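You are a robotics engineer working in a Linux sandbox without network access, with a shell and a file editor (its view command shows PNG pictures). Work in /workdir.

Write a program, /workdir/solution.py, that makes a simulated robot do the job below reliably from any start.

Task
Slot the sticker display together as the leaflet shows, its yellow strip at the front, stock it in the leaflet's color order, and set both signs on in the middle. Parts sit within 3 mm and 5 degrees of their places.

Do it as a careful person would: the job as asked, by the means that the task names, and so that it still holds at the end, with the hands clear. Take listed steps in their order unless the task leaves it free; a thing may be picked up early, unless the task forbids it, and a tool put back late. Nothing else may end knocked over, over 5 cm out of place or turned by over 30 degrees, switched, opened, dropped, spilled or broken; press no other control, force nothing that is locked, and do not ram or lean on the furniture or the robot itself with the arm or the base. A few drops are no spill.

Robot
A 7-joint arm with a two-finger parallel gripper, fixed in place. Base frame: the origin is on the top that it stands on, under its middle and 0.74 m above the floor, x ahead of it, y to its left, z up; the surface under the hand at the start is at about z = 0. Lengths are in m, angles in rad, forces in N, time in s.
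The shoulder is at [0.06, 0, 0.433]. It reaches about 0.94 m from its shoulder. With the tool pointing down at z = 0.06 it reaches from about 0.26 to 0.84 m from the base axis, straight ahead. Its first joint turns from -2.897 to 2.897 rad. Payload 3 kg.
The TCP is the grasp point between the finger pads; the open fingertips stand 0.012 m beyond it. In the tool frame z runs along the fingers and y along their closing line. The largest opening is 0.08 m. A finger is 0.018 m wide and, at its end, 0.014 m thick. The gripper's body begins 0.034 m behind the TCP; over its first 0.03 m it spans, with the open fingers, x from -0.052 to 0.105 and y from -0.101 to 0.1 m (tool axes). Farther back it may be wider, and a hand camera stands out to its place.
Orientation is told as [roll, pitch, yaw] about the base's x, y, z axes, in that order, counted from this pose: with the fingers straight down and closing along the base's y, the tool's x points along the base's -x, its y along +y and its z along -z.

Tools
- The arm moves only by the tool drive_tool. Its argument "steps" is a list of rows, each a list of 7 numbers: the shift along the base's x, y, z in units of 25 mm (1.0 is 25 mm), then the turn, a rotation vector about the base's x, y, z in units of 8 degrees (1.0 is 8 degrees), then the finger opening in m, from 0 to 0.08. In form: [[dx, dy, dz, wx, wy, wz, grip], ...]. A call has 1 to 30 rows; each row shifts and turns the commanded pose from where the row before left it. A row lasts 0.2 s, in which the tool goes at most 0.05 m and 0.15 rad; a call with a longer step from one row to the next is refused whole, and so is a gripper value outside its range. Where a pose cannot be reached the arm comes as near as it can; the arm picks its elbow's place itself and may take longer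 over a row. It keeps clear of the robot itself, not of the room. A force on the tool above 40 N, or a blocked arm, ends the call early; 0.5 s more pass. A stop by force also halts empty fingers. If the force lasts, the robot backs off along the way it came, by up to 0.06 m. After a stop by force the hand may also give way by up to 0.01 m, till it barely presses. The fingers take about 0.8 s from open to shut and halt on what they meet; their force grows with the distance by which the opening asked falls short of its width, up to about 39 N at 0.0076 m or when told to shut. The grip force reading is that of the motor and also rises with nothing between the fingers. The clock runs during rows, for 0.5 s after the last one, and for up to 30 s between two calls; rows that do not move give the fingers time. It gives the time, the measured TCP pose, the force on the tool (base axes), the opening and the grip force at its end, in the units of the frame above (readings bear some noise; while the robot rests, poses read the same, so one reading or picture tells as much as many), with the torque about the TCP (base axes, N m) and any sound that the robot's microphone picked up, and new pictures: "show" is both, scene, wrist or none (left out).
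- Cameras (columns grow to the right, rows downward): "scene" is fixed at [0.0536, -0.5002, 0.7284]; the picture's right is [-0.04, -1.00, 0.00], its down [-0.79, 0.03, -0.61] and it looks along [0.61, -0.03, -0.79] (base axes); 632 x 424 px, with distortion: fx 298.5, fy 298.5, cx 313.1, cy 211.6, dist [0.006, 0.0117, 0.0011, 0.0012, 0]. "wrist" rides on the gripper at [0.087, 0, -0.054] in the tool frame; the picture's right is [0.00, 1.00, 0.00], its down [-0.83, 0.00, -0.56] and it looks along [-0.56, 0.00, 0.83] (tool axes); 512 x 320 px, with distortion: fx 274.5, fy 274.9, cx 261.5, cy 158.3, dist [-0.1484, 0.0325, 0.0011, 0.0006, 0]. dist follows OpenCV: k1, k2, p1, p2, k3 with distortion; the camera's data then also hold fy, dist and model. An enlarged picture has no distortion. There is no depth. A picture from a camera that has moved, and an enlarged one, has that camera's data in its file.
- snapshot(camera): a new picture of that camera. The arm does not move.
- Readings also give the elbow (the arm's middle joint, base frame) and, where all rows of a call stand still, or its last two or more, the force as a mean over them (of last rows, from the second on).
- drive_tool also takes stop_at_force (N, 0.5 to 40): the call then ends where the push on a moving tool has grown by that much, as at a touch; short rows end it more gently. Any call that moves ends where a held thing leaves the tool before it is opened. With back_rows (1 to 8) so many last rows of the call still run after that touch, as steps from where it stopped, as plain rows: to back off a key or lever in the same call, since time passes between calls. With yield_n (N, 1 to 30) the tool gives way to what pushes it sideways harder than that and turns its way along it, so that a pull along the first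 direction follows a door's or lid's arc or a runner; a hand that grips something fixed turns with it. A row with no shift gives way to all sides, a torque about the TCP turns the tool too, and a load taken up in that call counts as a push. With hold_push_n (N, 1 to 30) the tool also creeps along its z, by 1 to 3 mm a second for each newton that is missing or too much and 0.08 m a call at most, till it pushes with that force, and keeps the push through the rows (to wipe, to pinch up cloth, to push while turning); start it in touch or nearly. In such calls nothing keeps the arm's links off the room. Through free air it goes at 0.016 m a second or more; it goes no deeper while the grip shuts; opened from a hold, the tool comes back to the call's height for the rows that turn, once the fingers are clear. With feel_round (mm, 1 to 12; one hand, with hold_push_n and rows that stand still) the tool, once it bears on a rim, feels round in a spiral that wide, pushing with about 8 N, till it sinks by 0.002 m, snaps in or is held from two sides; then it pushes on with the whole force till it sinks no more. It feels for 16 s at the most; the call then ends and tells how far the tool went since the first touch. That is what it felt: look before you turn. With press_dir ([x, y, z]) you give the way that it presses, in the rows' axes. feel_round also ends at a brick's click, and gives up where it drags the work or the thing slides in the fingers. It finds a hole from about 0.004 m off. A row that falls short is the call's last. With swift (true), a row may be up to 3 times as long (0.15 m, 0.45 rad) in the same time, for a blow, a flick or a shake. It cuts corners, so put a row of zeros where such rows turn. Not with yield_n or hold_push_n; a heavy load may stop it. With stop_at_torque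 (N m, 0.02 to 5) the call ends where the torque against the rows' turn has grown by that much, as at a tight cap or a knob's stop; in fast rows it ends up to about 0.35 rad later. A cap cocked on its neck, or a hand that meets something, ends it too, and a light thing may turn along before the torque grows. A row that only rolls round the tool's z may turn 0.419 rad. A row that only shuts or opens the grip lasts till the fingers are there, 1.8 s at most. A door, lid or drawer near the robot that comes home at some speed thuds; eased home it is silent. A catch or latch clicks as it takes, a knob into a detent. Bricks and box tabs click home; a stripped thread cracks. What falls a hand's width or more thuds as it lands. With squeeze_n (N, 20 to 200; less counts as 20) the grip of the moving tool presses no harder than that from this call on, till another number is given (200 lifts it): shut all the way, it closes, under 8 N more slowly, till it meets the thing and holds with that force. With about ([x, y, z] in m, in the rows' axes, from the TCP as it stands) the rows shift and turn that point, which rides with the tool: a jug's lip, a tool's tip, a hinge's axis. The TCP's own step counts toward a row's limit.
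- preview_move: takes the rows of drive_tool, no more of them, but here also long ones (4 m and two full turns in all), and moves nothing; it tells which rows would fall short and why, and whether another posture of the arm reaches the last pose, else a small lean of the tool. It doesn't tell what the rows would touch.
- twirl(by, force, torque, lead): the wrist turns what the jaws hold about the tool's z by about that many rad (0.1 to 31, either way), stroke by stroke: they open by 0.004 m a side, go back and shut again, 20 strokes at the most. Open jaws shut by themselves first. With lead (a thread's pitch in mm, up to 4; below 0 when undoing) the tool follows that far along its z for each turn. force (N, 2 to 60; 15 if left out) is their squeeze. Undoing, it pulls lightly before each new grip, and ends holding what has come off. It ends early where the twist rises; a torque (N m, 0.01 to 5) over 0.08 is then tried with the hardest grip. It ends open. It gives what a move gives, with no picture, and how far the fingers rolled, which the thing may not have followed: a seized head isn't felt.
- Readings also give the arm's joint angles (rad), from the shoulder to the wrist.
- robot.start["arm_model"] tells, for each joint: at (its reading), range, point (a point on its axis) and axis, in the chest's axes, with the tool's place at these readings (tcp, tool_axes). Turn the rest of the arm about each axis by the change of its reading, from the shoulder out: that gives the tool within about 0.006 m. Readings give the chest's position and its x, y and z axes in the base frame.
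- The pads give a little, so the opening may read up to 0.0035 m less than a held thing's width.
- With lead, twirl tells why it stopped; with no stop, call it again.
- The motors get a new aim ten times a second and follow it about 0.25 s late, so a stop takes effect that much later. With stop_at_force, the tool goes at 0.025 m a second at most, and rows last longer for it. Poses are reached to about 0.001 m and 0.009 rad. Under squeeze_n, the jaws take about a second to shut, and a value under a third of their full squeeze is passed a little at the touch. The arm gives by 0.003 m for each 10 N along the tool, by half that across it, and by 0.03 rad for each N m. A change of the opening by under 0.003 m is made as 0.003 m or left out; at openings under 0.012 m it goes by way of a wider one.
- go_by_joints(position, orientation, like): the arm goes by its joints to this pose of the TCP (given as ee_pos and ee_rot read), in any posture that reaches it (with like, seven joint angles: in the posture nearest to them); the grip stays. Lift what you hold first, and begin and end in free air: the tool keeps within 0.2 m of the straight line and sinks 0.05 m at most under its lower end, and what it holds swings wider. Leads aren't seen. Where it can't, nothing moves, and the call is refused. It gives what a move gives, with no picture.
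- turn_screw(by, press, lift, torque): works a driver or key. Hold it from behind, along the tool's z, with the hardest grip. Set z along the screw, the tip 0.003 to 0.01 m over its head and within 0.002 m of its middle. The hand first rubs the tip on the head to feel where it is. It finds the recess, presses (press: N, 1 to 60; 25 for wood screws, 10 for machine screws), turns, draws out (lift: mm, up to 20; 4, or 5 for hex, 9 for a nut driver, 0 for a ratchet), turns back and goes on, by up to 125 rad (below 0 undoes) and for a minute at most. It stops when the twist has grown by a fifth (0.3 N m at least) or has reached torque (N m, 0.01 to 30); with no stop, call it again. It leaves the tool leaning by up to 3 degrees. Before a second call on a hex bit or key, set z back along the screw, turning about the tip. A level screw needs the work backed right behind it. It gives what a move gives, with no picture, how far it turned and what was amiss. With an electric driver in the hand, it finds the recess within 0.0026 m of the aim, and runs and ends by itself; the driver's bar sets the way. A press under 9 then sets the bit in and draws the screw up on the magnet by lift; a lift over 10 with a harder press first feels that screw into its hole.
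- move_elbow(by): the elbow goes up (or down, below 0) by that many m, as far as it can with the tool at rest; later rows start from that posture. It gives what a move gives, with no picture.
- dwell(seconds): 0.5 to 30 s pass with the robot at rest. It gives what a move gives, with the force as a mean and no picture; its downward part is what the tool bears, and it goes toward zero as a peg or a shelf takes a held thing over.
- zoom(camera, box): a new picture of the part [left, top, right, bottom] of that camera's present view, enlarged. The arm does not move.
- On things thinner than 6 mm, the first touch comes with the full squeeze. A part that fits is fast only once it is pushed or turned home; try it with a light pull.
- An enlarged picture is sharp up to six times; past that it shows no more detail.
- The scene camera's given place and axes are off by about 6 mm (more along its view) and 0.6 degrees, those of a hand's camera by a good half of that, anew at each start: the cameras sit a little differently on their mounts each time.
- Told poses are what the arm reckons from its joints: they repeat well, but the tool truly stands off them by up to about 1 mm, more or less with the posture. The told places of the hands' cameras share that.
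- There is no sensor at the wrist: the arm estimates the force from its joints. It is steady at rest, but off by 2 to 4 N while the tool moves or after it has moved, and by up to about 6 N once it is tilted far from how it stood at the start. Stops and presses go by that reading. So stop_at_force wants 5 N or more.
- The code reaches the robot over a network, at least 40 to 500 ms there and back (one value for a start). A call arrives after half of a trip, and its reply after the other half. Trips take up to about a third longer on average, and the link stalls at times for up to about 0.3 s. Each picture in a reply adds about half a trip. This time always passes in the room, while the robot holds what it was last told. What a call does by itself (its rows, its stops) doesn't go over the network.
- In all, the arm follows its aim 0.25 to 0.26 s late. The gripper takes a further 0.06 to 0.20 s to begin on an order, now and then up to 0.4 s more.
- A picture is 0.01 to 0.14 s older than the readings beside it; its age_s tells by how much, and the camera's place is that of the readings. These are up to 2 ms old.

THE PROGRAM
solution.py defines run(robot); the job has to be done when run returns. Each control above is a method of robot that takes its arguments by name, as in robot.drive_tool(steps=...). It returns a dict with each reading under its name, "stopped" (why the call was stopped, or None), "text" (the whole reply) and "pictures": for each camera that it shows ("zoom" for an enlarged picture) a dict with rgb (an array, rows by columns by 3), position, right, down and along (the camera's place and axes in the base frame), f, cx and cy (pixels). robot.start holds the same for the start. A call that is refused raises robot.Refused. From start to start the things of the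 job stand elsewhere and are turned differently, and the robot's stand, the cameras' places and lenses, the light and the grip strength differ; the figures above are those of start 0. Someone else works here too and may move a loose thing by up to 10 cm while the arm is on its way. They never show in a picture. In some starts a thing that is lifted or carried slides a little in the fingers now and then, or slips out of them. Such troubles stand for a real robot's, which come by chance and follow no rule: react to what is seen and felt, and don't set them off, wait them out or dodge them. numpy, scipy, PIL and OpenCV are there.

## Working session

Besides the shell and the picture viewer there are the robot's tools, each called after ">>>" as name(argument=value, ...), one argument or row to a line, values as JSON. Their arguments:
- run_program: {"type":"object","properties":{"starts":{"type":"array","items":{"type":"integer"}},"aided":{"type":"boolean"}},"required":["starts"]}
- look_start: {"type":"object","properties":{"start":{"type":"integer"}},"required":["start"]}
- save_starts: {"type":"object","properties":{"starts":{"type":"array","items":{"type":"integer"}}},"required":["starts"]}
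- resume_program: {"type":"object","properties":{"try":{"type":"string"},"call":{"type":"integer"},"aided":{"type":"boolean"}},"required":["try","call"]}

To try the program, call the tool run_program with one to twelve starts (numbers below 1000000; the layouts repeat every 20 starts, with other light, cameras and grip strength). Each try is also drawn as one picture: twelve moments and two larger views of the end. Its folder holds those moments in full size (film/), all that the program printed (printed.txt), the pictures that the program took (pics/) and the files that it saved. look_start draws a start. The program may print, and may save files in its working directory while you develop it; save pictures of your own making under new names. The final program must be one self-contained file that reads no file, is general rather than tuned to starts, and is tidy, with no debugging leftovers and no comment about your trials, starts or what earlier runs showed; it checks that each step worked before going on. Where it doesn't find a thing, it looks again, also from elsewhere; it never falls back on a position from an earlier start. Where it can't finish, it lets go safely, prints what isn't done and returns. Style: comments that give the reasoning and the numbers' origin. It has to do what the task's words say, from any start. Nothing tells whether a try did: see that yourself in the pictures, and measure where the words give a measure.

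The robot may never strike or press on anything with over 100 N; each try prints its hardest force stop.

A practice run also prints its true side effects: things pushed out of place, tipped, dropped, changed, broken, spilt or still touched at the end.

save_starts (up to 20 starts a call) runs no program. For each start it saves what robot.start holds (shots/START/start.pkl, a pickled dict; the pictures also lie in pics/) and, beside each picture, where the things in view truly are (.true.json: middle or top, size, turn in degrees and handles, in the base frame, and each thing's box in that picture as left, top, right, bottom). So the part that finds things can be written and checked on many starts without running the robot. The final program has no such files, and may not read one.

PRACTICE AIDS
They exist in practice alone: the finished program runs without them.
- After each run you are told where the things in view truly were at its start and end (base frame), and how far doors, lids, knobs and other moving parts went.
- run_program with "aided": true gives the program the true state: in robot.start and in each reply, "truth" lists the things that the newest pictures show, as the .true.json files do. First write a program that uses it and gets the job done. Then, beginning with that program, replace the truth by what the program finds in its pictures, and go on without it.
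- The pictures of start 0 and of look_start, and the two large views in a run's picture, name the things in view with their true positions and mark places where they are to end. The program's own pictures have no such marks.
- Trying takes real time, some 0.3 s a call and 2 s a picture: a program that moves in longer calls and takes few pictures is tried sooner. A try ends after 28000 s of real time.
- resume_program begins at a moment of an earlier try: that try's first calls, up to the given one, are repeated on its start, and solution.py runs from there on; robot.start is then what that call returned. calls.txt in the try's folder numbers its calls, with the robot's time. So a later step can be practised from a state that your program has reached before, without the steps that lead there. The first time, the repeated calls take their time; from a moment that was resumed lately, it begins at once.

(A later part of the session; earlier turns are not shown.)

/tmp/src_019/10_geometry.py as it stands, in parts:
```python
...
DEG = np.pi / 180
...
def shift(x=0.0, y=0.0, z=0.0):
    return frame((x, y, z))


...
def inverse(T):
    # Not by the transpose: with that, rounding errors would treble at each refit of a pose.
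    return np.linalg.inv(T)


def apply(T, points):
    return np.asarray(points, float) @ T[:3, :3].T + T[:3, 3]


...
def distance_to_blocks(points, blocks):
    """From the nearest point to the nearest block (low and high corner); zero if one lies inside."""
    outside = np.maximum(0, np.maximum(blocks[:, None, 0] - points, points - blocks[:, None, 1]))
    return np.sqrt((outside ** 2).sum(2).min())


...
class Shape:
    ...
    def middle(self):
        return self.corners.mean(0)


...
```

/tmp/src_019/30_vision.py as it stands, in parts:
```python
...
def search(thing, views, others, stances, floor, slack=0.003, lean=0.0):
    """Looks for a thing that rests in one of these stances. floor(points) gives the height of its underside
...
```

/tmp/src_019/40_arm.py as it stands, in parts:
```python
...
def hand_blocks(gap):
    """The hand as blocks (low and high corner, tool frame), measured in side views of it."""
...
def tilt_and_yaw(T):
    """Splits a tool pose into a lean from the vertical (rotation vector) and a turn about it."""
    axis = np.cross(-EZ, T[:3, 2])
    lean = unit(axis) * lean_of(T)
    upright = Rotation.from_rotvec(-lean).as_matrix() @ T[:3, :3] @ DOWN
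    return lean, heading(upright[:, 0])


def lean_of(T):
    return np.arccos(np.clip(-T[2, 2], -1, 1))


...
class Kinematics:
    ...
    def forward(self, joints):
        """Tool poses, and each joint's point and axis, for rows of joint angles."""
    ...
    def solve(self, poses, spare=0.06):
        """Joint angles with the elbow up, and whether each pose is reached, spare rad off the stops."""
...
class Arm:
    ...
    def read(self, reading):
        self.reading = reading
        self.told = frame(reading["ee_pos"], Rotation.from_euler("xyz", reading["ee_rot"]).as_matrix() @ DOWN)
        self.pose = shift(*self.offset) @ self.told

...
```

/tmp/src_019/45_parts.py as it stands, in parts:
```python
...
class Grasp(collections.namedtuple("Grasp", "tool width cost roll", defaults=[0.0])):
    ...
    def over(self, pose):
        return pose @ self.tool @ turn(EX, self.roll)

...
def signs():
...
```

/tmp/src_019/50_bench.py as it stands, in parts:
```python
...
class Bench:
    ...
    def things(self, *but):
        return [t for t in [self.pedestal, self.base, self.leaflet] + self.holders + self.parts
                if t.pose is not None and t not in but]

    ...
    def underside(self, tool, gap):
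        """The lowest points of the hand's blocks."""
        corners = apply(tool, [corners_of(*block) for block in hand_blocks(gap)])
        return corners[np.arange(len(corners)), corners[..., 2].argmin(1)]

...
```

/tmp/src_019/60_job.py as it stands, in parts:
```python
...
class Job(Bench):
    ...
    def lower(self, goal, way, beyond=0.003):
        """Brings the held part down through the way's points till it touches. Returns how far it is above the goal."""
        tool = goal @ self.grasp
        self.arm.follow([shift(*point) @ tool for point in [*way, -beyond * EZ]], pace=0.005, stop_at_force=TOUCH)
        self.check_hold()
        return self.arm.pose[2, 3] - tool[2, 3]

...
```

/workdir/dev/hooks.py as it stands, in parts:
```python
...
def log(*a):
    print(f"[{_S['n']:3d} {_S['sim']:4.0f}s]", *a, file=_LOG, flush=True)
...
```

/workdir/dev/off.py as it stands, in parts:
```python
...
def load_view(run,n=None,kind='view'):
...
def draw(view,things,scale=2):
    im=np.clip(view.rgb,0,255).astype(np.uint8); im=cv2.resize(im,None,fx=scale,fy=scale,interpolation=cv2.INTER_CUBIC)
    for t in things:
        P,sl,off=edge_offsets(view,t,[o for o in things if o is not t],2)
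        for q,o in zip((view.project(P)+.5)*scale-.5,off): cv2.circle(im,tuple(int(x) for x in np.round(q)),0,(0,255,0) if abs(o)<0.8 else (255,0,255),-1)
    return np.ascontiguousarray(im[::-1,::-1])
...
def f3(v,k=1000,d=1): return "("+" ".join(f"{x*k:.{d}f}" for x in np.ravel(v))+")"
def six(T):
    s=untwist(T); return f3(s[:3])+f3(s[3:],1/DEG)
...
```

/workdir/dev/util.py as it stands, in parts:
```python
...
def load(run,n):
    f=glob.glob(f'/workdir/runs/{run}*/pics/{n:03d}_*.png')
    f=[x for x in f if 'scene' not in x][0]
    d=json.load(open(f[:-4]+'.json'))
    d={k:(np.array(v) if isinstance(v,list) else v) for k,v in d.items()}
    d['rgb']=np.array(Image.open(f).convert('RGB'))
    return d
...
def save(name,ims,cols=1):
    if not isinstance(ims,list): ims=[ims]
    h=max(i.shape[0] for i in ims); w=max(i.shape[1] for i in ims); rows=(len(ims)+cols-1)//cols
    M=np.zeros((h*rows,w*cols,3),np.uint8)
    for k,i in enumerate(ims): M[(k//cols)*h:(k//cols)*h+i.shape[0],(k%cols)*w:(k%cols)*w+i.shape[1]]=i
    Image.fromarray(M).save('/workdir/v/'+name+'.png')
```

```bash
cd /workdir && sed -n 1,400p runs/019_start64/log.txt | cut -c1-170 | grep -v "inspect.* ok \|^.\{12\}  display True" | head -150
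```

```text
[ 24   63s] LOW STEP real 233 cpu 16
[ 28   70s]   last look 1.92 (0.2 -0.3 0.4)(-0.0 -0.1 -0.1)  TRUE-est (-0 1 -1) tilt 0/0 yaw 0
[ 32   75s]   held merit 1.91 (0.2 0.0 -0.1)(0.0 0.1 -0.1) gap 23.3  TRUE-est (-0 0 -0) tilt 0/0 yaw 0
[ 33   75s]   took low step (0 0 21) w 24 open 35 gap 23.3 lean 0 roll 0 price 0.18 r 0.38  TRUE-est (0 1 -0) tilt 0/0 yaw 0
[ 35   78s]   held merit 1.52 (0.3 0.0 -0.2)(0.0 0.1 -0.0) gap 23.3  TRUE-est (-0 1 -0) tilt 0/0 yaw 0
[ 37   81s]   lower h=-0.0 off (0.4 -0.3) F (-1 1 1) 
[ 40   85s] HIGH STEP real 332 cpu 17
[ 44   90s]   last look 1.89 (-0.0 0.4 0.3)(0.0 0.1 -0.0)  TRUE-est (-0 0 -1) tilt 0/0 yaw 0
[ 47   95s] STOPPED stopped in row 4: the held thing left the tool; the commanded pose is now the measured one | time_s: 95.3 ee_pos: [0.2617, -0.1916, 0.0745] ee_rot: [0
[ 48   95s]   held merit 1.85 (-0.4 0.4 -20.0)(-0.0 -0.1 -0.2) gap 12.0  TRUE-est (0 0 -1) tilt 0/2 yaw 0
[ 50   97s]   LOST high step
[ 50   97s] TROUBLE in lower : it slipped out of the fingers
[ 50   97s]   RECOVER None
[ 52  100s] HIGH STEP real 398 cpu 18
[ 54  105s]   seek high step True (261.5 -191.4 33.6)  TRUE-est (1 -0 -1) tilt 0/0 yaw 0
[ 58  112s]   last look 1.86 (-0.3 0.2 -0.1)(-0.0 0.1 -0.1)  TRUE-est (0 1 -0) tilt 0/0 yaw 0
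[ 62  117s]   held merit 1.89 (0.1 0.0 -0.1)(-0.0 0.0 -0.0) gap 23.5  TRUE-est (-1 1 -0) tilt 1/2 yaw 0
[ 63  117s]   took high step (0 0 45) w 24 open 35 gap 23.5 lean 2 roll 0 price 0.15 r 0.32  TRUE-est (0 1 -1) tilt 0/0 yaw 0
[ 65  121s]   held merit 1.52 (-0.0 -0.0 -0.1)(0.0 0.0 -0.0) gap 23.5  TRUE-est (-0 0 -1) tilt 0/0 yaw 0
[ 67  124s]   lower h=-0.2 off (-0.3 -0.5) F (-1 2 0) 
[ 70  128s] LEFT SIDE real 513 cpu 20
[ 74  134s]   last look 1.51 (0.0 -0.3 0.2)(0.0 -0.1 0.0)  TRUE-est (-1 0 -0) tilt 0/0 yaw -0
[ 77  139s]   took left side (22 0 76) w 6 open 19 gap 6.1 lean 0 roll 0 price 0.07 r 0.38  TRUE-est (-1 -0 -0) tilt 0/0 yaw -0
[ 79  142s]   held merit 1.77 (0.2 -0.1 0.1)(0.0 0.1 -0.0) gap 6.1  TRUE-est (-0 -1 -0) tilt 0/0 yaw 0
[ 81  146s]   lower h=6.6 off (0.5 -0.7) F (-1 2 1) 
[ 82  148s]   lower h=6.3 off (0.5 -0.7) F (-1 1 -0) 
[ 83  149s]   lower h=5.7 off (-0.3 -0.0) F (0 1 -0) 
[ 84  151s]   lower h=2.4 off (0.9 0.1) F (0 1 0) 
[ 87  154s] RIGHT SIDE real 680 cpu 21
[ 91  158s]   last look 1.50 (0.4 -0.5 0.2)(-0.0 -0.0 0.2)  TRUE-est (-2 0 -0) tilt 0/0 yaw -0
[ 94  163s]   took right side (22 0 76) w 6 open 20 gap 6.1 lean 0 roll 0 price 0.09 r 0.41  TRUE-est (-1 0 -0) tilt 0/0 yaw -0
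[ 96  165s]   held merit 1.73 (0.3 -0.0 0.1)(-0.0 0.1 -0.0) gap 6.1  TRUE-est (-0 0 -0) tilt 0/0 yaw 0
[ 98  170s]   lower h=7.4 off (0.7 0.3) F (-1 2 -0) 
[ 99  171s]   lower h=6.4 off (-0.5 -0.5) F (-1 1 -1) 
[100  173s]   lower h=5.3 off (-0.0 0.0) F (-2 2 -1) 
[101  174s]   lower h=2.7 off (0.7 -0.9) F (-1 0 0) 
[104  177s] FRONT RAIL real 846 cpu 22
[108  186s]   last look 1.90 (-0.1 0.0 0.3)(-0.0 0.0 -0.1)  TRUE-est (-1 1 -1) tilt 0/0 yaw 0
[111  191s]   took front rail (12 0 24) w 5 open 13 gap 4.4 lean 1 roll 0 price 1.01 r 0.55  TRUE-est (-1 1 -1) tilt 0/0 yaw -0
[113  194s]   held merit 1.79 (0.0 0.0 0.2)(0.0 -0.0 -0.1) gap 4.4  TRUE-est (-1 1 -1) tilt 0/0 yaw 0
[115  196s]   lower h=6.4 off (0.4 -0.4) F (-1 1 -1) 
[116  198s]   lower h=0.1 off (-1.0 0.0) F (0 1 1) 
[119  201s] MIDDLE RAIL real 979 cpu 25
[123  208s]   last look 1.86 (3.5 0.0 3.2)(-0.1 -0.1 -0.0)  TRUE-est (3 1 -4) tilt 0/0 yaw 0
[123  208s] TROUBLE in take : it is not where it was seen
[123  208s]   RECOVER None
[125  211s] MIDDLE RAIL real 1020 cpu 27
[129  215s]   last look 1.89 (0.5 -0.2 -0.1)(-0.0 -0.0 -0.0)  TRUE-est (3 1 -4) tilt 0/0 yaw 0
[132  220s]   took middle rail (12 0 24) w 5 open 16 gap 4.4 lean 1 roll 0 price 0.61 r 0.61  TRUE-est (3 1 -4) tilt 0/0 yaw 0
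[134  224s]   held merit 1.68 (0.3 -0.1 -0.1)(0.0 0.1 -0.1) gap 4.4  TRUE-est (3 0 -4) tilt 0/0 yaw 0
[136  226s]   lower h=14.4 off (0.7 -0.1) F (-0 2 -0) 
[137  228s]   lower h=14.0 off (-0.5 -0.0) F (-0 1 -1) 
[138  229s]   lower h=13.8 off (0.9 -0.5) F (1 0 -0) 
[139  231s]   lower h=13.4 off (-0.4 0.1) F (1 1 -1) 
[140  232s]   lower h=12.7 off (0.6 0.3) F (0 0 -0) 
[141  234s]   lower h=4.0 off (-1.7 -0.3) F (-2 1 -2) 
[142  236s]   lower h=3.6 off (-0.9 -0.6) F (-3 0 -1) 
[145  239s] REAR RAIL real 1209 cpu 29
[149  245s]   last look 1.90 (-0.1 0.5 0.2)(-0.0 -0.0 -0.1)  TRUE-est (-0 1 -1) tilt 0/0 yaw 0
[152  249s]   took rear rail (12 0 24) w 5 open 13 gap 4.4 lean 0 roll 0 price 0.66 r 0.50  TRUE-est (-0 1 -1) tilt 0/0 yaw -0
[154  252s]   held merit 1.51 (0.1 -0.0 0.2)(0.0 0.0 -0.0) gap 4.4  TRUE-est (1 1 -1) tilt 1/0 yaw 0
[156  255s]   lower h=1.1 off (0.4 -0.3) F (-2 -0 0) 
[159  258s] BACK PANEL real 1287 cpu 30
[163  262s]   last look 1.82 (0.0 0.0 0.2)(0.0 0.0 -0.0)  TRUE-est (0 0 -1) tilt 0/0 yaw 0
[166  267s]   took back panel (12 0 42) w 5 open 24 gap 4.6 lean 0 roll 0 price 0.04 r 0.44  TRUE-est (0 0 -1) tilt 0/0 yaw -0
[168  270s]   held merit 1.76 (0.2 -0.0 0.1)(-0.0 0.1 -0.1) gap 4.6  TRUE-est (0 0 -1) tilt 0/0 yaw -0
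[170  274s]   lower h=1.7 off (0.2 -0.3) F (-0 1 0) 
[173  277s] SMALL SIGN real 1393 cpu 31
[177  284s]   last look 1.72 (-0.1 0.2 0.0)(0.1 -0.0 -0.1) 
[180  290s] STOPPED stopped in row 4: the held thing left the tool; the commanded pose is now the measured one | time_s: 290.2 ee_pos: [0.6263, 0.139, 0.1088] ee_rot: [-0
[180  290s]   LOST header sign
[180  290s] TROUBLE in move : it slipped out of the fingers
[180  290s]   RECOVER None
[182  292s] SMALL SIGN real 1471 cpu 34
[184  294s]   seek header sign True (629.1 139.1 47.8) 
[188  300s]   last look 1.57 (-0.9 -0.1 0.1)(-0.1 0.0 0.0) 
[191  305s]   took header sign (0 0 76) w 3 open 24 gap 2.9 lean 0 roll 0 price 0.01 r 0.64 
[193  309s]   held merit 1.52 (-0.7 0.0 4.0)(0.1 1.0 -0.0) gap 2.9 
[195  313s]   lower h=-1.6 off (1.0 -0.4) F (-0 2 -0) 
[197  316s]   parked at (-123 -82 -18) up [0. 0. 1.]
[197  316s] SMALL SIGN real 1598 cpu 37
[201  322s]   last look 1.56 (0.3 0.4 -0.3)(-0.1 -0.0 0.1) 
[204  327s]   took small sign (0 0 35) w 36 open 42 gap 35.5 lean 19 roll 0 price 1.88 r 0.55 
[206  332s]   held merit 1.48 (3.4 -0.1 -4.6)(-0.1 -0.2 -0.1) gap 35.3 
[208  334s]   lower h=7.7 off (0.2 0.1) F (-0 0 1) 
[209  335s]   lower h=7.6 off (-0.1 -0.1) F (-1 0 2) 
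[210  337s]   lower h=7.5 off (-0.4 -0.0) F (0 0 2) 
[211  339s]   lower h=7.3 off (0.0 0.1) F (0 2 1) 
[212  340s]   lower h=7.3 off (0.8 -0.1) F (1 3 1) 
[213  342s]   lower h=-2.9 off (0.2 0.5) F (1 1 1) free
[216  345s] YELLOW BOX real 1771 cpu 39
[220  351s]   last look 1.70 (-0.2 -0.3 -0.2)(-0.1 -0.1 -0.6)  TRUE-est (-1 2 0) tilt 0/0 yaw 1
[224  356s]   held merit 1.59 (1.0 -0.2 0.4)(0.1 -0.3 -0.0) gap 45.6  TRUE-est (-1 2 -0) tilt 1/0 yaw 0
[225  356s]   took yellow box (0 0 60) w 46 open 64 gap 45.6 lean 0 roll 0 price 0.43 r 0.71  TRUE-est (-1 1 -0) tilt 0/0 yaw 0
[227  359s]   held merit 1.63 (0.3 -0.1 -0.1)(0.1 -0.1 -0.0) gap 45.6  TRUE-est (-1 2 0) tilt 0/1 yaw 0
[229  365s]   lower h=-0.1 off (0.6 -0.7) F (-0 2 0) 
[232  369s] ORANGE BOX real 1951 cpu 41
[234  372s]   faced orange box turned 0  TRUE-est (-1 1 0) tilt 0/0 yaw 0
[238  380s]   last look 1.85 (-0.3 -0.3 0.1)(0.0 0.1 0.2)  TRUE-est (-1 1 -0) tilt 0/0 yaw 0
[242  385s]   held merit 1.78 (0.4 0.1 0.1)(-0.0 0.2 0.0) gap 16.4  TRUE-est (-2 -0 0) tilt 0/0 yaw -0
[243  385s]   took orange box (0 0 63) w 17 open 35 gap 16.4 lean 0 roll 0 price 0.69 r 0.77  TRUE-est (-1 1 0) tilt 0/0 yaw 1
[245  389s]   held merit 1.81 (0.7 -0.0 -3.1)(-0.0 -0.4 -0.0) gap 16.4  TRUE-est (-1 1 1) tilt 0/0 yaw -0
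[247  394s]   lower h=-1.5 off (0.3 -0.2) F (0 0 0) free
[250  398s] RED BOX real 2132 cpu 44
[254  406s]   last look 1.70 (-0.2 -0.4 -0.0)(-0.1 -0.0 0.3)  TRUE-est (-2 2 0) tilt 0/0 yaw -0
[258  411s]   held merit 1.55 (1.2 0.2 0.2)(-0.0 -0.3 0.0) gap 45.6  TRUE-est (-2 1 1) tilt 0/0 yaw -1
[259  411s]   took green box (0 0 60) w 46 open 64 gap 45.6 lean 1 roll 0 price 0.01 r 0.81  TRUE-est (-1 1 0) tilt 0/0 yaw -0
[261  414s]   held merit 1.54 (0.3 0.0 -0.2)(0.0 -0.2 -0.0) gap 45.6  TRUE-est (-2 1 1) tilt 0/0 yaw -1
[263  418s]   lower h=-0.4 off (0.5 -1.7) F (1 1 -1) 
[265  421s]   parked at (177 88 -19) up [0. 0. 1.]
[265  421s] RED BOX real 2242 cpu 48
[269  428s]   last look 1.82 (0.5 -0.2 0.6)(0.1 0.0 0.2)  TRUE-est (-2 1 -0) tilt 0/0 yaw 0
[273  433s]   held merit 1.73 (-13.2 0.3 -15.1)(0.0 -5.1 0.0) gap 16.4  TRUE-est (-4 1 2) tilt 2/5 yaw 0
[275  434s]   lower h=-0.4 off (-9.4 0.4) F (0 1 -0) 
[277  438s]   parked at (378 -129 -18) up [0. 0. 1.]
[277  438s] TROUBLE in take : it slid in the fingers
[277  438s]   RECOVER None
[279  439s] RED BOX real 2321 cpu 50
[281  441s]   track red box True merit 1.91 (-10.4 -0.1 -1.4)(0.2 0.7 -0.2)  TRUE-est (-2 2 1) tilt 0/1 yaw 0
[283  445s]   last look 1.78 (-0.5 0.0 0.3)(-0.1 -0.0 -0.4)  TRUE-est (-2 2 1) tilt 0/1 yaw 1
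[286  450s] STOPPED stopped in row 4: the held thing left the tool; the commanded pose is now the measured one | time_s: 450.2 ee_pos: [0.9059, 0.039, 0.0917] ee_rot: [-0
[286  450s]   LOST red box
[286  450s] TROUBLE in move : it slipped out of the fingers
[286  450s]   RECOVER None
[288  453s] RED BOX real 2383 cpu 54
[290  456s]   seek red box True (904.4 39.7 42.0)  TRUE-est (-1 -0 -1) tilt 0/0 yaw 2
[294  463s]   last look 1.79 (-0.5 0.2 -0.3)(-0.0 0.1 -0.2)  TRUE-est (-1 1 -0) tilt 0/0 yaw 1
[298  468s]   held merit 1.85 (0.7 -0.0 0.2)(-0.0 -0.1 0.0) gap 16.8  TRUE-est (-2 1 -1) tilt 0/0 yaw -0
[299  468s]   took red box (0 0 60) w 17 open 30 gap 16.8 lean 30 roll 0 price 1.06 r 0.91  TRUE-est (-0 1 -1) tilt 0/0 yaw 1
[301  471s]   held merit 1.84 (0.0 -0.0 -0.2)(0.0 0.1 -0.0) gap 16.8  TRUE-est (-2 1 -1) tilt 0/0 yaw 0
[303  475s]   lower h=0.7 off (0.8 -0.5) F (-1 1 -0) 
[305  478s]   parked at (237 58 -19) up [0. 0. 1.]
[305  478s] RED BOX real 2526 cpu 57
[309  483s]   last look 1.86 (-0.4 0.1 -0.2)(-0.1 0.0 -0.0)  TRUE-est (-2 1 1) tilt 0/0 yaw 0
[313  488s]   held merit 1.78 (0.5 0.1 0.1)(-0.1 0.1 0.0) gap 16.4  TRUE-est (-2 1 0) tilt 0/0 yaw 0
[314  488s]   took red box (0 0 63) w 17 open 35 gap 16.4 lean 0 roll 0 price 0.68 r 0.69  TRUE-est (-2 1 0) tilt 0/0 yaw 0
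[315  491s] STOPPED stopped in row 5: the held thing left the tool; the commanded pose is now the measured one | time_s: 490.6 ee_pos: [0.6749, 0.0647, 0.2372] ee_rot: [0
[315  491s] SOUND heard: thud
[315  491s]   LOST red box
[315  491s] TROUBLE in move : it slipped out of the fingers
[315  491s]   RECOVER None
[317  492s] RED BOX real 2601 cpu 58
[319  495s]   seek red box False False 
[321  501s]   seek red box False False 
[324  514s]   seek red box False False 
[335  539s]   seek red box False False 
[346  566s]   seek red box True (693.9 40.3 42.0)  TRUE-est (5 13 -1) tilt 29/180 yaw -0
[351  580s]   faced red box turned 0  TRUE-est (5 13 -1) tilt 29/180 yaw -0
[351  580s] TROUBLE in plan : there is no way to grip the red box
[351  580s]   RECOVER None
```

```bash
cd /workdir && cat > dev/slides.py <<'EOF'
import re,sys,glob
for f in sorted(glob.glob(f'/workdir/runs/{sys.argv[1]}_start*/log.txt')):
    out=[];name='';n=0;prev=''
    L=open(f).read().split('\n')
    for i,l in enumerate(L):
        m=re.search(r'\] ([A-Z ]+) real',l)
        if m: name=m.group(1).lower(); stage='lift'
        m=re.search(r'took (\w+ \w+) \((.*?)\)',l)
        if m: name=m.group(1); n+=1; stage='carry'
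        m=re.search(r'held merit (\S+) \((\S+) (\S+) (\S+)\)\((\S+) (\S+) (\S+)\)',l)
        if m:
            x,y,z,a,b,c=map(float,m.groups()[1:])
            if (x*x+z*z)**.5>2.2 or abs(b)>2: out.append(f'{name}/{stage} {(x*x+z*z)**.5:.0f}mm {b:.0f}d')
        m=re.search(r'row (\d+): the held thing left.*ee_pos: \[(.*?)\]',l)
        if m: out.append(f'{name}/{stage} OUT z={m.group(2).split()[-1]}')
    print(f.split('/')[-2],n,'; '.join(out))
EOF
python dev/slides.py 019; python dev/slides.py 018; sed -n '/def take/,/def hover/p' /tmp/src_018/60_job.py
```

```text
019_start61 21 right side/carry 16mm 1d; right side/carry 7mm -2d; right side/carry 5mm -4d; back panel/carry 3mm -3d; blue box/carry 2mm 6d; teal box/lift 13mm 1d; teal box/lift 2mm -3d; green box/lift 5mm 1d; green box/carry 5mm -4d
019_start62 21 
019_start64 23 high step/lift OUT z=0.0745; high step/lift 20mm -0d; small sign/lift OUT z=0.1088; header sign/carry 4mm 1d; small sign/carry 6mm -0d; orange box/carry 3mm -0d; red box/lift 20mm -5d; red box/lift OUT z=0.0917; red box/carry OUT z=0.2372; green box/carry 3mm -13d; green box/carry 12mm -9d; green box/lift OUT z=0.075
019_start66 21 
019_start67 26 red box/carry 14mm -0d; green box/carry OUT z=0.2383; brown box/carry OUT z=0.1968; header sign/lift OUT z=0.1084; green box/carry OUT z=0.1003
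019_start68 22 red box/carry 2mm -8d; red box/carry 1mm -4d; red box/carry 6mm -6d; purple box/lift 11mm 0d
019_start70 20 high step/lift OUT z=0.0731; high step/lift 19mm 0d
019_start71 29 header sign/carry 12mm -0d; yellow box/carry 3mm -1d; red box/carry 2mm -8d; red box/carry 2mm -8d; teal box/carry OUT z=0.1989; green box/lift 12mm -2d; purple box/carry OUT z=0.205
019_start73 21 left side/carry 3mm -3d; left side/carry 4mm 3d; left side/carry 3mm 1d; teal box/carry 4mm -1d
019_start74 21 red box/lift 2mm -4d
019_start75 6 middle rail/carry OUT z=0.1619
019_start77 20 right side/carry 3mm -3d
018_start40 23 small sign/carry 2mm -5d
018_start41 0 
018_start42 19 
018_start43 21 small sign/carry 2mm -4d
018_start45 21 blue box/carry 11mm -1d; purple box/carry OUT z=0.096
018_start47 24 
018_start50 21 
018_start51 9 low step/carry 22mm -4d; low step/carry 13mm -1d; low step/carry 0mm -3d; right side/carry 5mm 7d
018_start53 18 yellow box/carry 6mm -0d; green box/lift OUT z=0.0915
018_start54 21 red box/carry 3mm -1d; purple box/carry 15mm -2d
018_start55 20 
018_start57 20 
    def take(self, part, plan):
        arm, tool = self.arm, plan.grasp.over(part.pose)
        self.move(self.column(shift(z=0.02) @ tool, arm.pose[2, 3] - tool[2, 3] - 0.02)[::-1] + [shift(z=0.02) @ tool], pace=0.03)
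        self.move([tool], pace=0.005, stop_at_force=2 * TOUCH)
        arm.set_grip(0.0, squeeze_n=SQUEEZE)
        if not max(plan.grasp.width - 0.0045, 0.0006) < arm.gap < plan.grasp.width + 0.002:
            raise Trouble(f"the fingers closed to {arm.gap / MM:.0f} mm")
        # The pads centre the part and square it; the rest of the hand's error stays in the grasp.
        self.grasp = plan.grasp.tool @ twist(untwist(inverse(tool) @ arm.pose) * [1, 0, 1, 0, 1, 0])
        self.held, self.held_gap, self.taken_from = part, arm.gap, part.pose
        self.move(self.column(arm.pose, 0.02), pace=0.008)

    def hover(self, pose):
```

```bash
cd /workdir
for s in 61 66 73; do echo == $s; awk '/SMALL SIGN/{f=1} /BOX real/{if(f)exit} f' runs/019_start$s/log.txt | cut -c1-150 | head -24; done
```

```text
== 61
[198  350s] SMALL SIGN real 1888 cpu 32
[198  350s] TROUBLE in plan : there is no way to grip the small sign
[198  350s]   RECOVER None
[200  353s] SMALL SIGN real 1901 cpu 32
[200  353s] TROUBLE in plan : there is no way to grip the small sign
[200  353s]   RECOVER None
[202  355s] SMALL SIGN real 1911 cpu 33
[202  355s] TROUBLE in plan : there is no way to grip the small sign
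[202  355s]   RECOVER None
[204  357s] SMALL SIGN real 1920 cpu 33
[204  357s] TROUBLE in plan : there is no way to grip the small sign
[204  357s]   RECOVER None
[206  360s] SMALL SIGN real 1929 cpu 33
[206  360s] TROUBLE in plan : there is no way to grip the small sign
[206  360s]   RECOVER None
== 66
[167  351s] SMALL SIGN real 1709 cpu 30
[171  359s]   last look 1.75 (-0.3 0.0 0.1)(-0.1 0.0 0.0) 
[174  366s]   took header sign (0 0 76) w 3 open 22 gap 3.0 lean 1 roll 0 price 0.01 r 0.64 
[176  371s]   held merit 1.65 (0.1 -0.1 -0.1)(0.1 0.2 -0.0) gap 3.0 
[178  377s]   lower h=-0.7 off (0.5 -0.6) F (0 -0 1) 
[180  381s]   parked at (-122 -82 -17) up [0. 0. 1.]
[180  381s] SMALL SIGN real 1897 cpu 33
[184  388s]   last look 1.93 (-6.5 11.1 -1.1)(-0.9 0.5 13.0) 
[184  388s] TROUBLE in take : it is not where it was seen
[184  388s]   RECOVER None
[186  394s] SMALL SIGN real 1955 cpu 34
[189  405s]   track small sign True merit 1.48 (3.4 -13.0 0.1)(0.7 -0.1 -13.0) 
[194  421s]   last look 1.96 (-1.8 12.6 -1.5)(-0.5 0.2 12.8) 
[194  421s] TROUBLE in take : it is not where it was seen
[194  421s]   RECOVER None
[196  426s] SMALL SIGN real 2079 cpu 35
[199  437s]   track small sign True merit 1.50 (-1.4 -14.5 -0.6)(0.9 0.3 -13.4) 
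[202  450s]   track small sign True merit 1.31 (-0.0 3.4 0.2)(0.0 -0.0 0.7) 
[204  453s]   last look 0.00 (-0.0 0.0 -0.0)(-0.0 -0.0 0.0) 
[204  453s]   LOST small sign
[204  453s] TROUBLE in take : it is not where it was seen
[204  453s]   RECOVER None
[206  458s] SMALL SIGN real 2188 cpu 37
[208  462s]   seek small sign True (536.1 36.3 22.2) 
== 73
[213  388s] SMALL SIGN real 2178 cpu 33
[216  396s] TROUBLE in move : the arm fell 27 mm and 1 degrees short (None)
[216  396s]   RECOVER None
[218  399s] SMALL SIGN real 2208 cpu 34
[221  404s] TROUBLE in move : the arm fell 19 mm and 1 degrees short (None)
[221  404s]   RECOVER None
[223  407s] SMALL SIGN real 2231 cpu 34
[226  411s] TROUBLE in move : the arm fell 27 mm and 1 degrees short (None)
[226  411s]   RECOVER None
[228  414s] SMALL SIGN real 2251 cpu 35
[231  418s] TROUBLE in move : the arm fell 27 mm and 1 degrees short (None)
[231  418s]   RECOVER None
[233  422s] SMALL SIGN real 2272 cpu 35
[236  426s] TROUBLE in move : the arm fell 26 mm and 0 degrees short (None)
[236  426s]   RECOVER None
```

```bash
cd /workdir && cat > /tmp/a.py <<'EOF'
exec(open('/workdir/dev/off.py').read().split("if __name__")[0])
ims=[]
for run,n in (('019_start61',198),('019_start66',180),('019_start73',213)):
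    job,_=load_view(run,n,'state'); s=job.by['small sign']; B=inverse(job.base.pose)
    print(run,'sign',six(B@s.pose),'world',f3(s.middle),'r %.2f'%np.linalg.norm(s.middle[:2]))
    for t in job.things(s):
        if np.linalg.norm(t.middle-s.middle)<0.13: print('    ',t.name,f3(apply(inverse(s.pose),t.middle),d=0))
    # best view of the sign
    best=None
    for f in sorted(glob.glob(f'/workdir/runs/{run}/view*.pkl')):
        k=int(f[-7:-4])
        if k>n+6: break
        d=pickle.load(open(f,'rb')); q=apply(inverse(d['told']),s.middle); u=q[:2]/q[2]*d['f']+d['centre']
        if q[2]>0 and (u>30).all() and (u<np.array(d['rgb'].shape[1::-1])-30).all() and (best is None or d['f']/q[2]>best[0]): best=(d['f']/q[2],k,u)
    j,v=load_view(run,best[1]); j.by['small sign'].pose=s.pose
    im=draw(v,[j.by['small sign']],3)[::-1,::-1]; u=(best[2]*3).astype(int)
    im=cv2.copyMakeBorder(im,200,200,200,200,0)[u[1]+20:u[1]+380,u[0]+20:u[0]+380]; ims.append(np.ascontiguousarray(im[::-1,::-1])); print(best[1])
save('a',ims,3)
EOF
python /tmp/a.py
```

```text
019_start61 sign (19.6 126.3 -3.4)(-48.1 80.4 48.0) world (545.8 58.4 23.6) r 0.55
     holder (10 63 -21)
     high step (-27 -33 -101)
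35
019_start66 sign (103.8 133.2 -18.4)(0.1 -0.0 -178.8) world (535.4 36.9 23.8) r 0.54
     orange box (-81 87 31)
     yellow box (2 -37 32)
184
019_start73 sign (98.8 123.5 -18.4)(0.1 -0.1 -44.7) world (540.5 26.0 23.5) r 0.54
     blue box (87 26 32)
119
```

View /workdir/v/a.png

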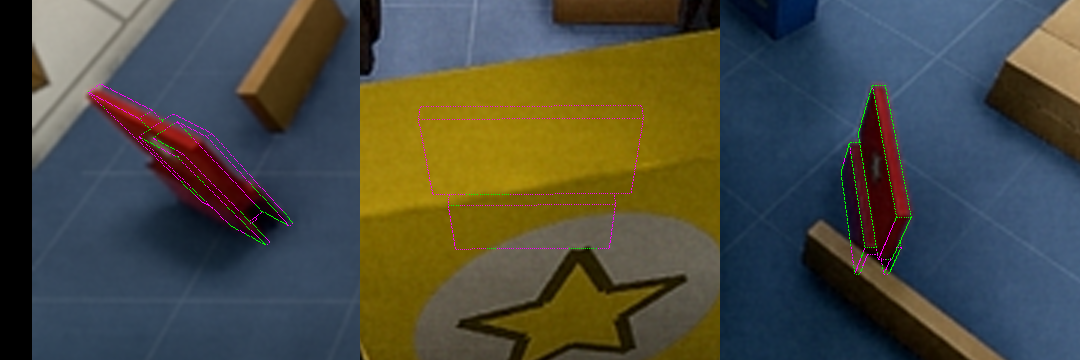

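```bash
cd /workdir && for s in 61 62 64 66 67 68 70 71 73 74 75 77; do echo "== $s"; grep -h "small sign" runs/019_start$s/log.txt | grep "track\|seek\|LOST\|stray" | cut -c1-130 | head -4; done; cat > /tmp/a.py <<'EOF'
exec(open('/workdir/dev/off.py').read().split("if __name__")[0])
for d0 in sorted(glob.glob('/workdir/runs/019_*')):
    st=sorted(glob.glob(d0+'/state*.pkl')); d=pickle.load(open(st[0],'rb')); B=inverse(d['things']['base'])
    print(d0[-2:],[ (six(B@d['things'][k]) if k in d['things'] else None) for k in ('small sign','header sign')])
EOF
python /tmp/a.py
```

```text
== 61
== 62
== 64
== 66
[189  405s]   track small sign True merit 1.48 (3.4 -13.0 0.1)(0.7 -0.1 -13.0) 
[199  437s]   track small sign True merit 1.50 (-1.4 -14.5 -0.6)(0.9 0.3 -13.4) 
[202  450s]   track small sign True merit 1.31 (-0.0 3.4 0.2)(0.0 -0.0 0.7) 
[204  453s]   LOST small sign
== 67
== 68
== 70
== 71
== 73
== 74
== 75
== 77
61 ['(20.1 125.8 -3.3)(-48.6 80.2 48.6)', '(240.1 140.5 -14.4)(-0.0 0.2 -179.8)']
62 ['(143.7 125.0 -17.5)(-0.1 -0.0 44.2)', '(239.9 140.8 -14.4)(0.3 0.2 0.3)']
64 ['(131.0 137.7 -17.4)(-0.1 -0.1 81.6)', '(240.4 140.5 -13.7)(0.2 0.3 -179.8)']
66 ['(104.0 132.8 -18.2)(0.0 0.2 -178.8)', '(240.5 140.7 -14.2)(0.2 0.0 0.1)']
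67 ['(24.8 154.2 -17.5)(-0.0 0.1 -135.4)', '(240.0 140.8 -14.5)(-0.1 0.4 -179.7)']
68 ['(33.4 148.1 -18.0)(-0.1 -0.1 100.9)', '(240.0 140.7 -14.7)(0.0 0.1 0.3)']
70 ['(80.1 140.6 -14.8)(-0.0 0.0 0.1)', '(240.2 140.5 -14.6)(0.2 -0.0 0.2)']
71 ['(80.2 140.4 -14.5)(-0.1 0.0 0.5)', '(240.4 140.2 -13.5)(-0.2 -0.4 179.9)']
73 ['(101.5 122.7 -18.4)(0.2 -0.1 -45.6)', '(240.3 140.8 -14.6)(0.1 0.0 0.2)']
74 ['(27.6 157.3 -17.4)(0.1 0.0 32.4)', '(240.5 141.2 -15.0)(0.1 0.0 0.3)']
75 ['(27.6 127.9 -18.5)(-0.1 0.2 -164.0)', '(240.4 141.2 -15.3)(-0.2 0.1 0.5)']
77 ['(39.6 151.1 -18.0)(0.1 -0.1 -57.6)', '(240.2 140.7 -15.0)(-0.1 0.2 -179.8)']
```

```bash
cd /workdir && cat > /tmp/a.py <<'EOF'
exec(open('/workdir/dev/off.py').read().split("if __name__")[0])
for d0 in sorted(glob.glob('/workdir/runs/018_*')):
    st=sorted(glob.glob(d0+'/state*.pkl'))
    if not st: continue
    d=pickle.load(open(st[0],'rb')); B=inverse(d['things']['base'])
    print(d0[-2:],[ (six(B@d['things'][k]) if k in d['things'] else None) for k in ('small sign',)])
import json
for s in range(20):
    for f in glob.glob(f'/workdir/shots/{s}/pics/*scene*.true.json'):
        L=json.load(open(f)); L=L if isinstance(L,list) else L.get('things')
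        print(s,len(L),[(t['name'],t.get('centre')) for t in L if 'sign' in t['name']])
EOF
python /tmp/a.py
```

```text
40 ['(123.3 124.3 -18.0)(-0.1 -0.1 109.5)']
42 ['(143.6 125.1 -17.5)(-0.0 -0.0 44.0)']
43 ['(24.3 147.9 -17.4)(0.1 -0.1 -56.8)']
45 ['(121.2 133.5 -17.6)(0.2 -0.1 149.9)']
47 ['(24.7 153.9 -17.0)(0.0 0.0 -135.9)']
50 ['(80.1 140.6 -14.6)(-0.0 -0.0 0.4)']
51 ['(79.9 140.6 -14.8)(0.1 -0.2 -178.8)']
53 ['(101.4 122.7 -17.9)(-0.1 -0.3 134.3)']
54 ['(27.6 157.4 -17.8)(0.2 0.1 33.0)']
55 ['(27.8 127.3 -17.3)(0.1 0.0 16.1)']
57 ['(39.5 151.3 -18.0)(-0.0 -0.0 122.2)']
0 16 []
1 16 []
2 16 []
3 16 []
4 16 []
5 16 []
6 16 []
7 16 []
8 16 []
9 16 []
10 16 []
11 16 []
12 16 []
13 16 []
14 16 []
15 16 []
16 16 []
17 16 []
18 16 []
19 16 []
```

```bash
cd /workdir && python dev/off.py 019_start66 1 2 182 184 189 194 2>&1 | tail -3; ls runs/019_start66/view18* runs/019_start66/view19*
```

```text
runs/019_start66/view182.pkl
runs/019_start66/view184.pkl
runs/019_start66/view189.pkl
runs/019_start66/view192.pkl
runs/019_start66/view194.pkl
runs/019_start66/view199.pkl
```

View /workdir/v/a.png

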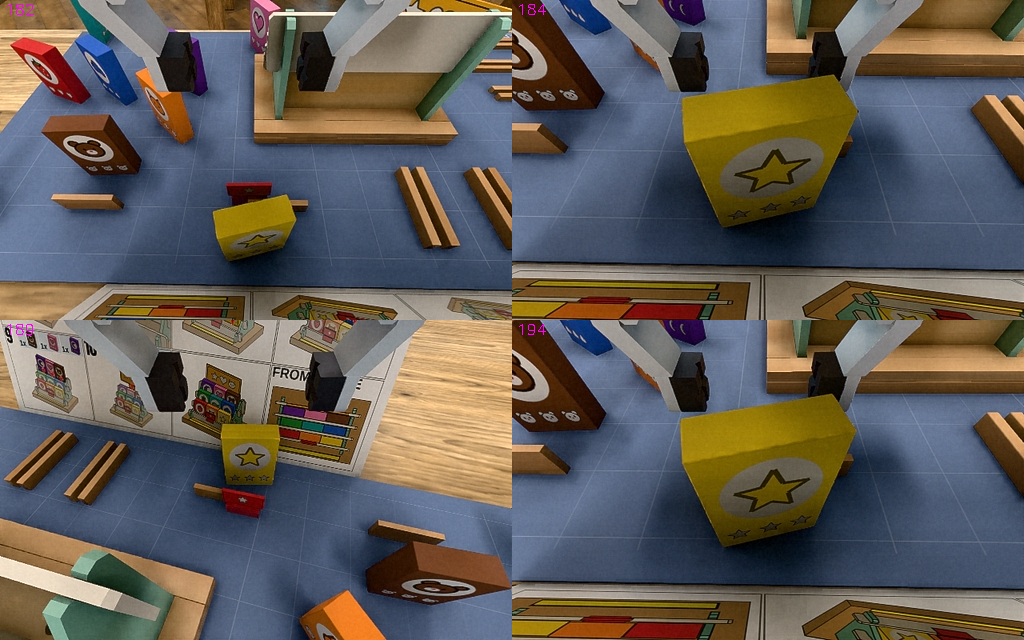

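```bash
cd /workdir && awk '/TEAL BOX/{f=1} f' runs/019_start70/log.txt | cut -c1-150 | head -8; sed -n '256,260p' runs/019_start70/calls.txt | cut -c1-400; echo; sed -n '214,217p' runs/019_start73/calls.txt | cut -c1-400; ls runs/019_start70 | grep -v "view\|state\|scene"; awk '/RED BOX/{f=1} f' runs/019_start71/log.txt | cut -c1-150 | head -60
```

```text
[256  426s] TEAL BOX real 2164 cpu 43
[259  437s] TROUBLE in move : the arm fell 28 mm and 0 degrees short (None)
[259  437s]   RECOVER None
[261  441s] TEAL BOX real 2206 cpu 46
[264  447s] TROUBLE in move : the arm fell 28 mm and 0 degrees short (None)
[264  447s]   RECOVER None
[266  451s] TEAL BOX real 2240 cpu 50
[269  457s] TROUBLE in move : the arm fell 29 mm and 0 degrees short (None)
256 426.6 s zoom
257 433.4 s drive_tool
258 433.5 s zoom
259 437.1 s drive_tool
260 438.1 s drive_tool

214 393.3 s drive_tool
215 393.7 s zoom
216 396.0 s drive_tool
217 397.2 s drive_tool
calls.txt
film
film.png
log.txt
pics
printed.txt
solution.py
start.pkl
[220  342s] RED BOX real 1617 cpu 39
[224  354s]   last look 1.78 (-0.3 0.1 -0.4)(0.1 -0.0 -0.2)  TRUE-est (-1 1 1) tilt 0/0 yaw 0
[228  359s]   held merit 1.73 (1.0 -0.1 0.5)(0.1 -0.5 -0.0) gap 45.4  TRUE-est (-2 1 1) tilt 0/0 yaw -0
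[229  359s]   took purple box (0 0 60) w 46 open 64 gap 45.4 lean 0 roll 0 price 0.00 r 0.79  TRUE-est (-1 1 1) tilt 0/0 yaw -0
[231  364s]   held merit 1.73 (0.1 0.0 -0.0)(0.1 -0.1 -0.0) gap 45.4  TRUE-est (-2 2 1) tilt 0/0 yaw 0
[233  367s]   lower h=-1.9 off (0.3 -0.0) F (1 1 -1) 
[235  371s]   parked at (-273 118 -19) up [0. 0. 1.]
[235  371s] RED BOX real 1769 cpu 47
[240  386s]   last look 1.70 (-0.0 0.1 -0.1)(-0.0 -0.2 0.0)  TRUE-est (-1 2 1) tilt 90/90 yaw -0
[244  390s]   held merit 1.67 (-0.2 -0.0 -0.4)(-0.0 0.1 0.0) gap 44.9  TRUE-est (-1 2 1) tilt 90/90 yaw -0
[245  390s]   took red box (0 10 5) w 46 open 53 gap 44.9 lean 30 roll 0 price 3.03 r 0.85  TRUE-est (-1 2 1) tilt 90/90 yaw -0
[248  400s]   held merit 1.46 (0.1 -0.0 -0.5)(0.0 0.4 0.0) gap 44.8  TRUE-est (-1 0 0) tilt 92/90 yaw 0
[250  404s]   lower h=-1.1 off (0.7 -0.5) F (1 -1 1) 
[252  408s]   parked at (-108 -113 -10) up [-0.  1. -0.]
[252  408s] RED BOX real 1963 cpu 51
[257  424s]   last look 1.70 (-0.2 -0.6 0.1)(-0.0 0.1 0.0)  TRUE-est (0 1 1) tilt 90/90 yaw -0
[258  426s] STOPPED stopped in row 6: the arm was blocked; the commanded pose is now the measured one | time_s: 426.0 ee_pos: [0.5708, -0.2932, 0.0315
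[258  426s] TROUBLE in move : the arm fell 4 mm and 0 degrees short (stopped in row 6: the arm was blocked; the commanded pose is now the measured one
[258  426s]   RECOVER None
[260  430s] RED BOX real 2050 cpu 55
[264  437s]   last look 1.71 (0.2 -0.3 -0.1)(-0.0 0.2 0.0)  TRUE-est (0 1 2) tilt 90/90 yaw -0
[265  439s] STOPPED stopped in row 6: the arm was blocked (hand on something outside); the commanded pose is now the measured one | time_s: 439.0 ee_p
[265  439s] TROUBLE in move : the arm fell 4 mm and 0 degrees short (stopped in row 6: the arm was blocked (hand on something outside); the commanded 
[265  439s]   RECOVER None
[267  443s] RED BOX real 2102 cpu 59
[271  450s]   last look 1.72 (-0.2 -0.2 0.3)(-0.0 0.2 0.0)  TRUE-est (0 1 2) tilt 90/90 yaw -0
[272  452s] TROUBLE in move : the arm fell 4 mm and 1 degrees short (None)
[272  452s]   RECOVER None
[274  456s] RED BOX real 2155 cpu 64
[278  470s]   last look 1.73 (-0.1 0.8 0.2)(-0.0 -0.1 -0.1)  TRUE-est (-1 1 1) tilt 90/90 yaw -0
[282  474s]   held merit 1.62 (0.7 -0.0 -0.0)(-0.0 -0.1 -0.0) gap 62.7  TRUE-est (-1 0 1) tilt 90/90 yaw -0
[283  474s]   took red box (0 10 32) w 64 open 72 gap 62.7 lean 0 roll 0 price 1.67 r 0.67  TRUE-est (-1 1 2) tilt 90/90 yaw -0
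[285  476s]   held merit 1.63 (0.2 0.0 -0.0)(0.0 -0.2 -0.0) gap 62.7  TRUE-est (-2 -1 1) tilt 90/90 yaw 0
[287  480s]   lower h=-1.3 off (-0.3 0.0) F (1 0 2) 
[289  482s]   parked at (-108 -113 -10) up [-0.  1. -0.]
[289  482s] RED BOX real 2265 cpu 70
[293  494s]   last look 1.71 (0.1 -0.5 -0.4)(-0.0 0.0 0.0)  TRUE-est (-0 1 1) tilt 90/90 yaw -0
[297  499s]   held merit 1.58 (-0.5 -0.1 -0.6)(0.1 0.0 -0.1) gap 44.9  TRUE-est (-0 1 1) tilt 90/90 yaw -0
[298  499s]   took red box (0 10 60) w 46 open 53 gap 44.9 lean 45 roll 0 price 3.42 r 0.64  TRUE-est (0 0 1) tilt 90/90 yaw -0
[300  506s]   held merit 1.46 (1.0 0.1 -0.8)(-0.0 0.4 0.0) gap 44.9  TRUE-est (-1 1 -0) tilt 3/0 yaw -0
[302  510s]   lower h=0.0 off (0.9 0.6) F (2 -0 3) 
[304  513s]   parked at (-133 -92 -19) up [0. 0. 1.]
[304  513s] RED BOX real 2429 cpu 75
[308  522s]   last look 1.84 (-0.1 -0.0 -0.2)(0.1 0.1 0.0)  TRUE-est (-1 1 1) tilt 0/0 yaw -0
[312  527s]   held merit 1.89 (0.4 -0.1 0.2)(0.2 -0.2 -0.0) gap 16.4  TRUE-est (-1 2 1) tilt 1/0 yaw 0
[313  527s]   took red box (0 0 63) w 17 open 30 gap 16.4 lean 0 roll 0 price 0.65 r 0.66  TRUE-est (-1 1 1) tilt 0/0 yaw -0
[315  530s]   held merit 1.87 (-0.0 0.1 0.0)(0.1 -0.0 -0.0) gap 16.4  TRUE-est (-2 2 1) tilt 1/0 yaw -0
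[316  530s]   display True share 0.83 (-1.3 -0.0 -0.1)(-0.0 -0.0 -0.2)
[317  533s]   lower h=44.0 off (-1.2 -1.9) F (-0 0 1) 
[318  535s]   lower h=43.2 off (0.4 0.6) F (0 0 0) 
[319  536s]   lower h=42.8 off (0.2 -0.1) F (-0 0 0) 
[320  538s]   lower h=42.3 off (-0.1 0.4) F (1 -0 -0) 
[321  539s]   lower h=41.8 off (0.7 -0.2) F (0 -0 0) 
[322  540s]   lower h=41.6 off (-1.0 -0.0) F (0 -0 -0) 
[323  542s]   lower h=41.1 off (-0.1 0.1) F (1 -2 0) 
[324  543s]   lower h=40.4 off (0.4 1.1) F (0 -0 -0) 
[325  545s]   lower h=39.6 off (0.0 -0.6) F (1 1 -0) 
[326  546s]   lower h=39.7 off (-0.6 -0.1) F (1 -0 1) 
[328  548s]   held merit 1.56 (-1.9 -0.2 0.9)(0.1 -7.8 -0.1) gap 16.4  TRUE-est (-1 1 2) tilt 12/8 yaw 0
[330  552s]   lower h=41.5 off (-0.3 -2.1) F (2 -1 3) 
```

```bash
cd /workdir && grep "STOPPED" runs/019_start71/log.txt | head -2 | cut -c1-420; cat > /tmp/a.py <<'EOF'
exec(open('/workdir/dev/off.py').read().split("if __name__")[0])
job,v=load_view('019_start71',257); T=shift(z=-0.02)@job.arm.pose; box=job.by['red box']
print(six(inverse(box.pose)@T),'lean',lean_of(T)/DEG,'axes',T[:3,:3].round(2).T,'level',job.level)
print('gap',job.arm.gap,'underside',f3(job.underside(T,job.arm.gap)[:,2],d=0))
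for t in job.things(box):
    c=distance_to_blocks(apply(inverse(T)@t.pose,t.shape.skin),hand_blocks(job.arm.gap))
    if c<0.03: print(t.name,'%.1f'%(c*1000),[ '%.0f'%(1000*distance_to_blocks(apply(inverse(T)@t.pose,t.shape.skin),b[None])) for b in hand_blocks(job.arm.gap)])
j,ok=job.arm.chain.solve([T]); print(j.round(2),ok); print(job.arm.chain.forward(j)[1].round(3))
for run,n,name in (('019_start70',258,'teal box'),('019_start73',215,'small sign')):
    job,v=load_view(run,n); job.arm.grip=0.05
    part,plan,last=job.plan(job.by[name]); T=plan.grasp.over(part.pose)
    print(run,part.name,last,f3(T[:3,3]),'lean %.0f'%(lean_of(T)/DEG),T[:3,:3].round(2).T.tolist(),'yaw',tilt_and_yaw(T)[1]/DEG)
    for z in (0,0.02,0.05,0.1):
        j,ok=job.arm.chain.solve([shift(z=z)@T]); print(j.round(2),ok)
    print(job.arm.chain.low.round(2),job.arm.chain.high.round(2))
EOF
python /tmp/a.py
```

```text
[258  426s] STOPPED stopped in row 6: the arm was blocked; the commanded pose is now the measured one | time_s: 426.0 ee_pos: [0.5708, -0.2932, 0.0315] ee_rot: [0.0, 0.794, -3.067] contact_force: [0.8, 2.5, 2.5] torque: [-0.13, -0.11, -0.19] finger_gap: 0.0518 grasp_force: 0.1 joint angles: [-1.15, 1.178, 0.358, 2.004, -0.813, -0.532, -3.475] elbow: [0.2181, -0.2821, 0.4819] joints allow a turn about 
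[265  439s] STOPPED stopped in row 6: the arm was blocked (hand on something outside); the commanded pose is now the measured one | time_s: 439.0 ee_pos: [0.5716, -0.2927, 0.0309] ee_rot: [0.003, 0.787, -3.063] contact_force: [1.1, 1.1, 4.5] torque: [-0.07, 0.28, -0.17] finger_gap: 0.0538 grasp_force: 0.1 joint angles: [-1.136, 1.175, 0.346, 2.0, -0.813, -0.534, -3.464] elbow: [0.2211, -0.2799, 0.483] joints allow a 
(-1.0 9.7 60.2)(101.1 100.6 -41.9) lean 45.10593776822446 axes [[ 0.7   0.05  0.71]
 [ 0.07 -1.   -0.01]
 [ 0.71  0.06 -0.71]] level 0.009749604543224565
gap 0.0518 underside (12 24 27 30 12 24 28 31 33 45 28 114 98 58)
base 15.9 ['68', '79', '83', '85', '16', '25', '27', '29', '18', '39', '70', '94', '99', '101']
holder 27.0 ['123', '124', '123', '117', '91', '87', '83', '73', '53', '44', '27', '152', '118', '40']
holder 9.4 ['19', '17', '18', '17', '48', '51', '52', '51', '15', '27', '9', '104', '80', '41']
holder 9.7 ['68', '69', '69', '64', '55', '53', '51', '45', '27', '27', '10', '121', '87', '40']
holder 11.2 ['12', '11', '13', '15', '78', '85', '87', '88', '15', '27', '48', '104', '94', '77']
low step 27.4 ['125', '132', '135', '135', '59', '58', '56', '54', '27', '51', '96', '106', '115', '110']
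high step 21.2 ['143', '149', '151', '151', '76', '72', '69', '65', '21', '34', '97', '110', '117', '96']
left side 14.4 ['96', '106', '109', '110', '37', '44', '44', '44', '14', '22', '89', '86', '98', '74']
front rail 29.6 ['94', '102', '105', '106', '30', '33', '33', '32', '37', '62', '84', '87', '96', '108']
middle rail 14.2 ['114', '120', '122', '122', '50', '45', '42', '38', '14', '34', '79', '85', '92', '85']
rear rail 8.6 ['137', '142', '143', '140', '76', '71', '65', '57', '9', '11', '85', '94', '100', '70']
back panel 19.7 ['157', '161', '162', '159', '95', '89', '84', '74', '22', '20', '92', '112', '117', '69']
[[-1.18  1.2   0.4   2.01 -0.77 -0.51 -3.55]] [ True]
[[[ 0.06   0.     0.433]
  [ 0.06   0.     0.433]
  [ 0.171 -0.273  0.548]
  [ 0.211 -0.286  0.477]
  [ 0.365 -0.272  0.116]
  [ 0.365 -0.272  0.116]
  [ 0.5   -0.297  0.098]]]
019_start70 teal box False (842.4 190.7 18.5) lean 15 [[-0.58, -0.77, -0.26], [-0.8, 0.61, -0.0], [0.16, 0.2, -0.97]] yaw 52.7584237507215
[[ 0.19  1.54  0.06  0.65  0.17  0.76 -0.84]] [ True]
[[ 0.19  1.43  0.06  0.8   0.17  0.72 -0.85]] [ True]
[[ 0.19  1.33  0.06  0.92  0.18  0.71 -0.85]] [ True]
[[ 0.18  1.19  0.05  1.04  0.19  0.72 -0.85]] [ True]
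[-2.86 -1.73 -2.86  0.1  -2.86 -0.58 -3.65] [2.86 1.73 2.86 3.04 2.86 3.12 2.08]
019_start73 small sign True (540.5 25.9 43.0) lean 0 [[0.01, 1.0, 0.0], [1.0, -0.01, -0.0], [-0.0, 0.0, -1.0]] yaw -90.76475849704443
[[0.05 0.7  0.   2.33 0.   0.12 1.63]] [ True]
[[0.05 0.64 0.   2.35 0.   0.15 1.63]] [ True]
[[0.05 0.55 0.   2.39 0.   0.21 1.63]] [ True]
[[0.05 0.4  0.   2.43 0.   0.31 1.63]] [ True]
[-2.86 -1.73 -2.86  0.1  -2.86 -0.58 -3.65] [2.86 1.73 2.86 3.04 2.86 3.12 2.08]
```

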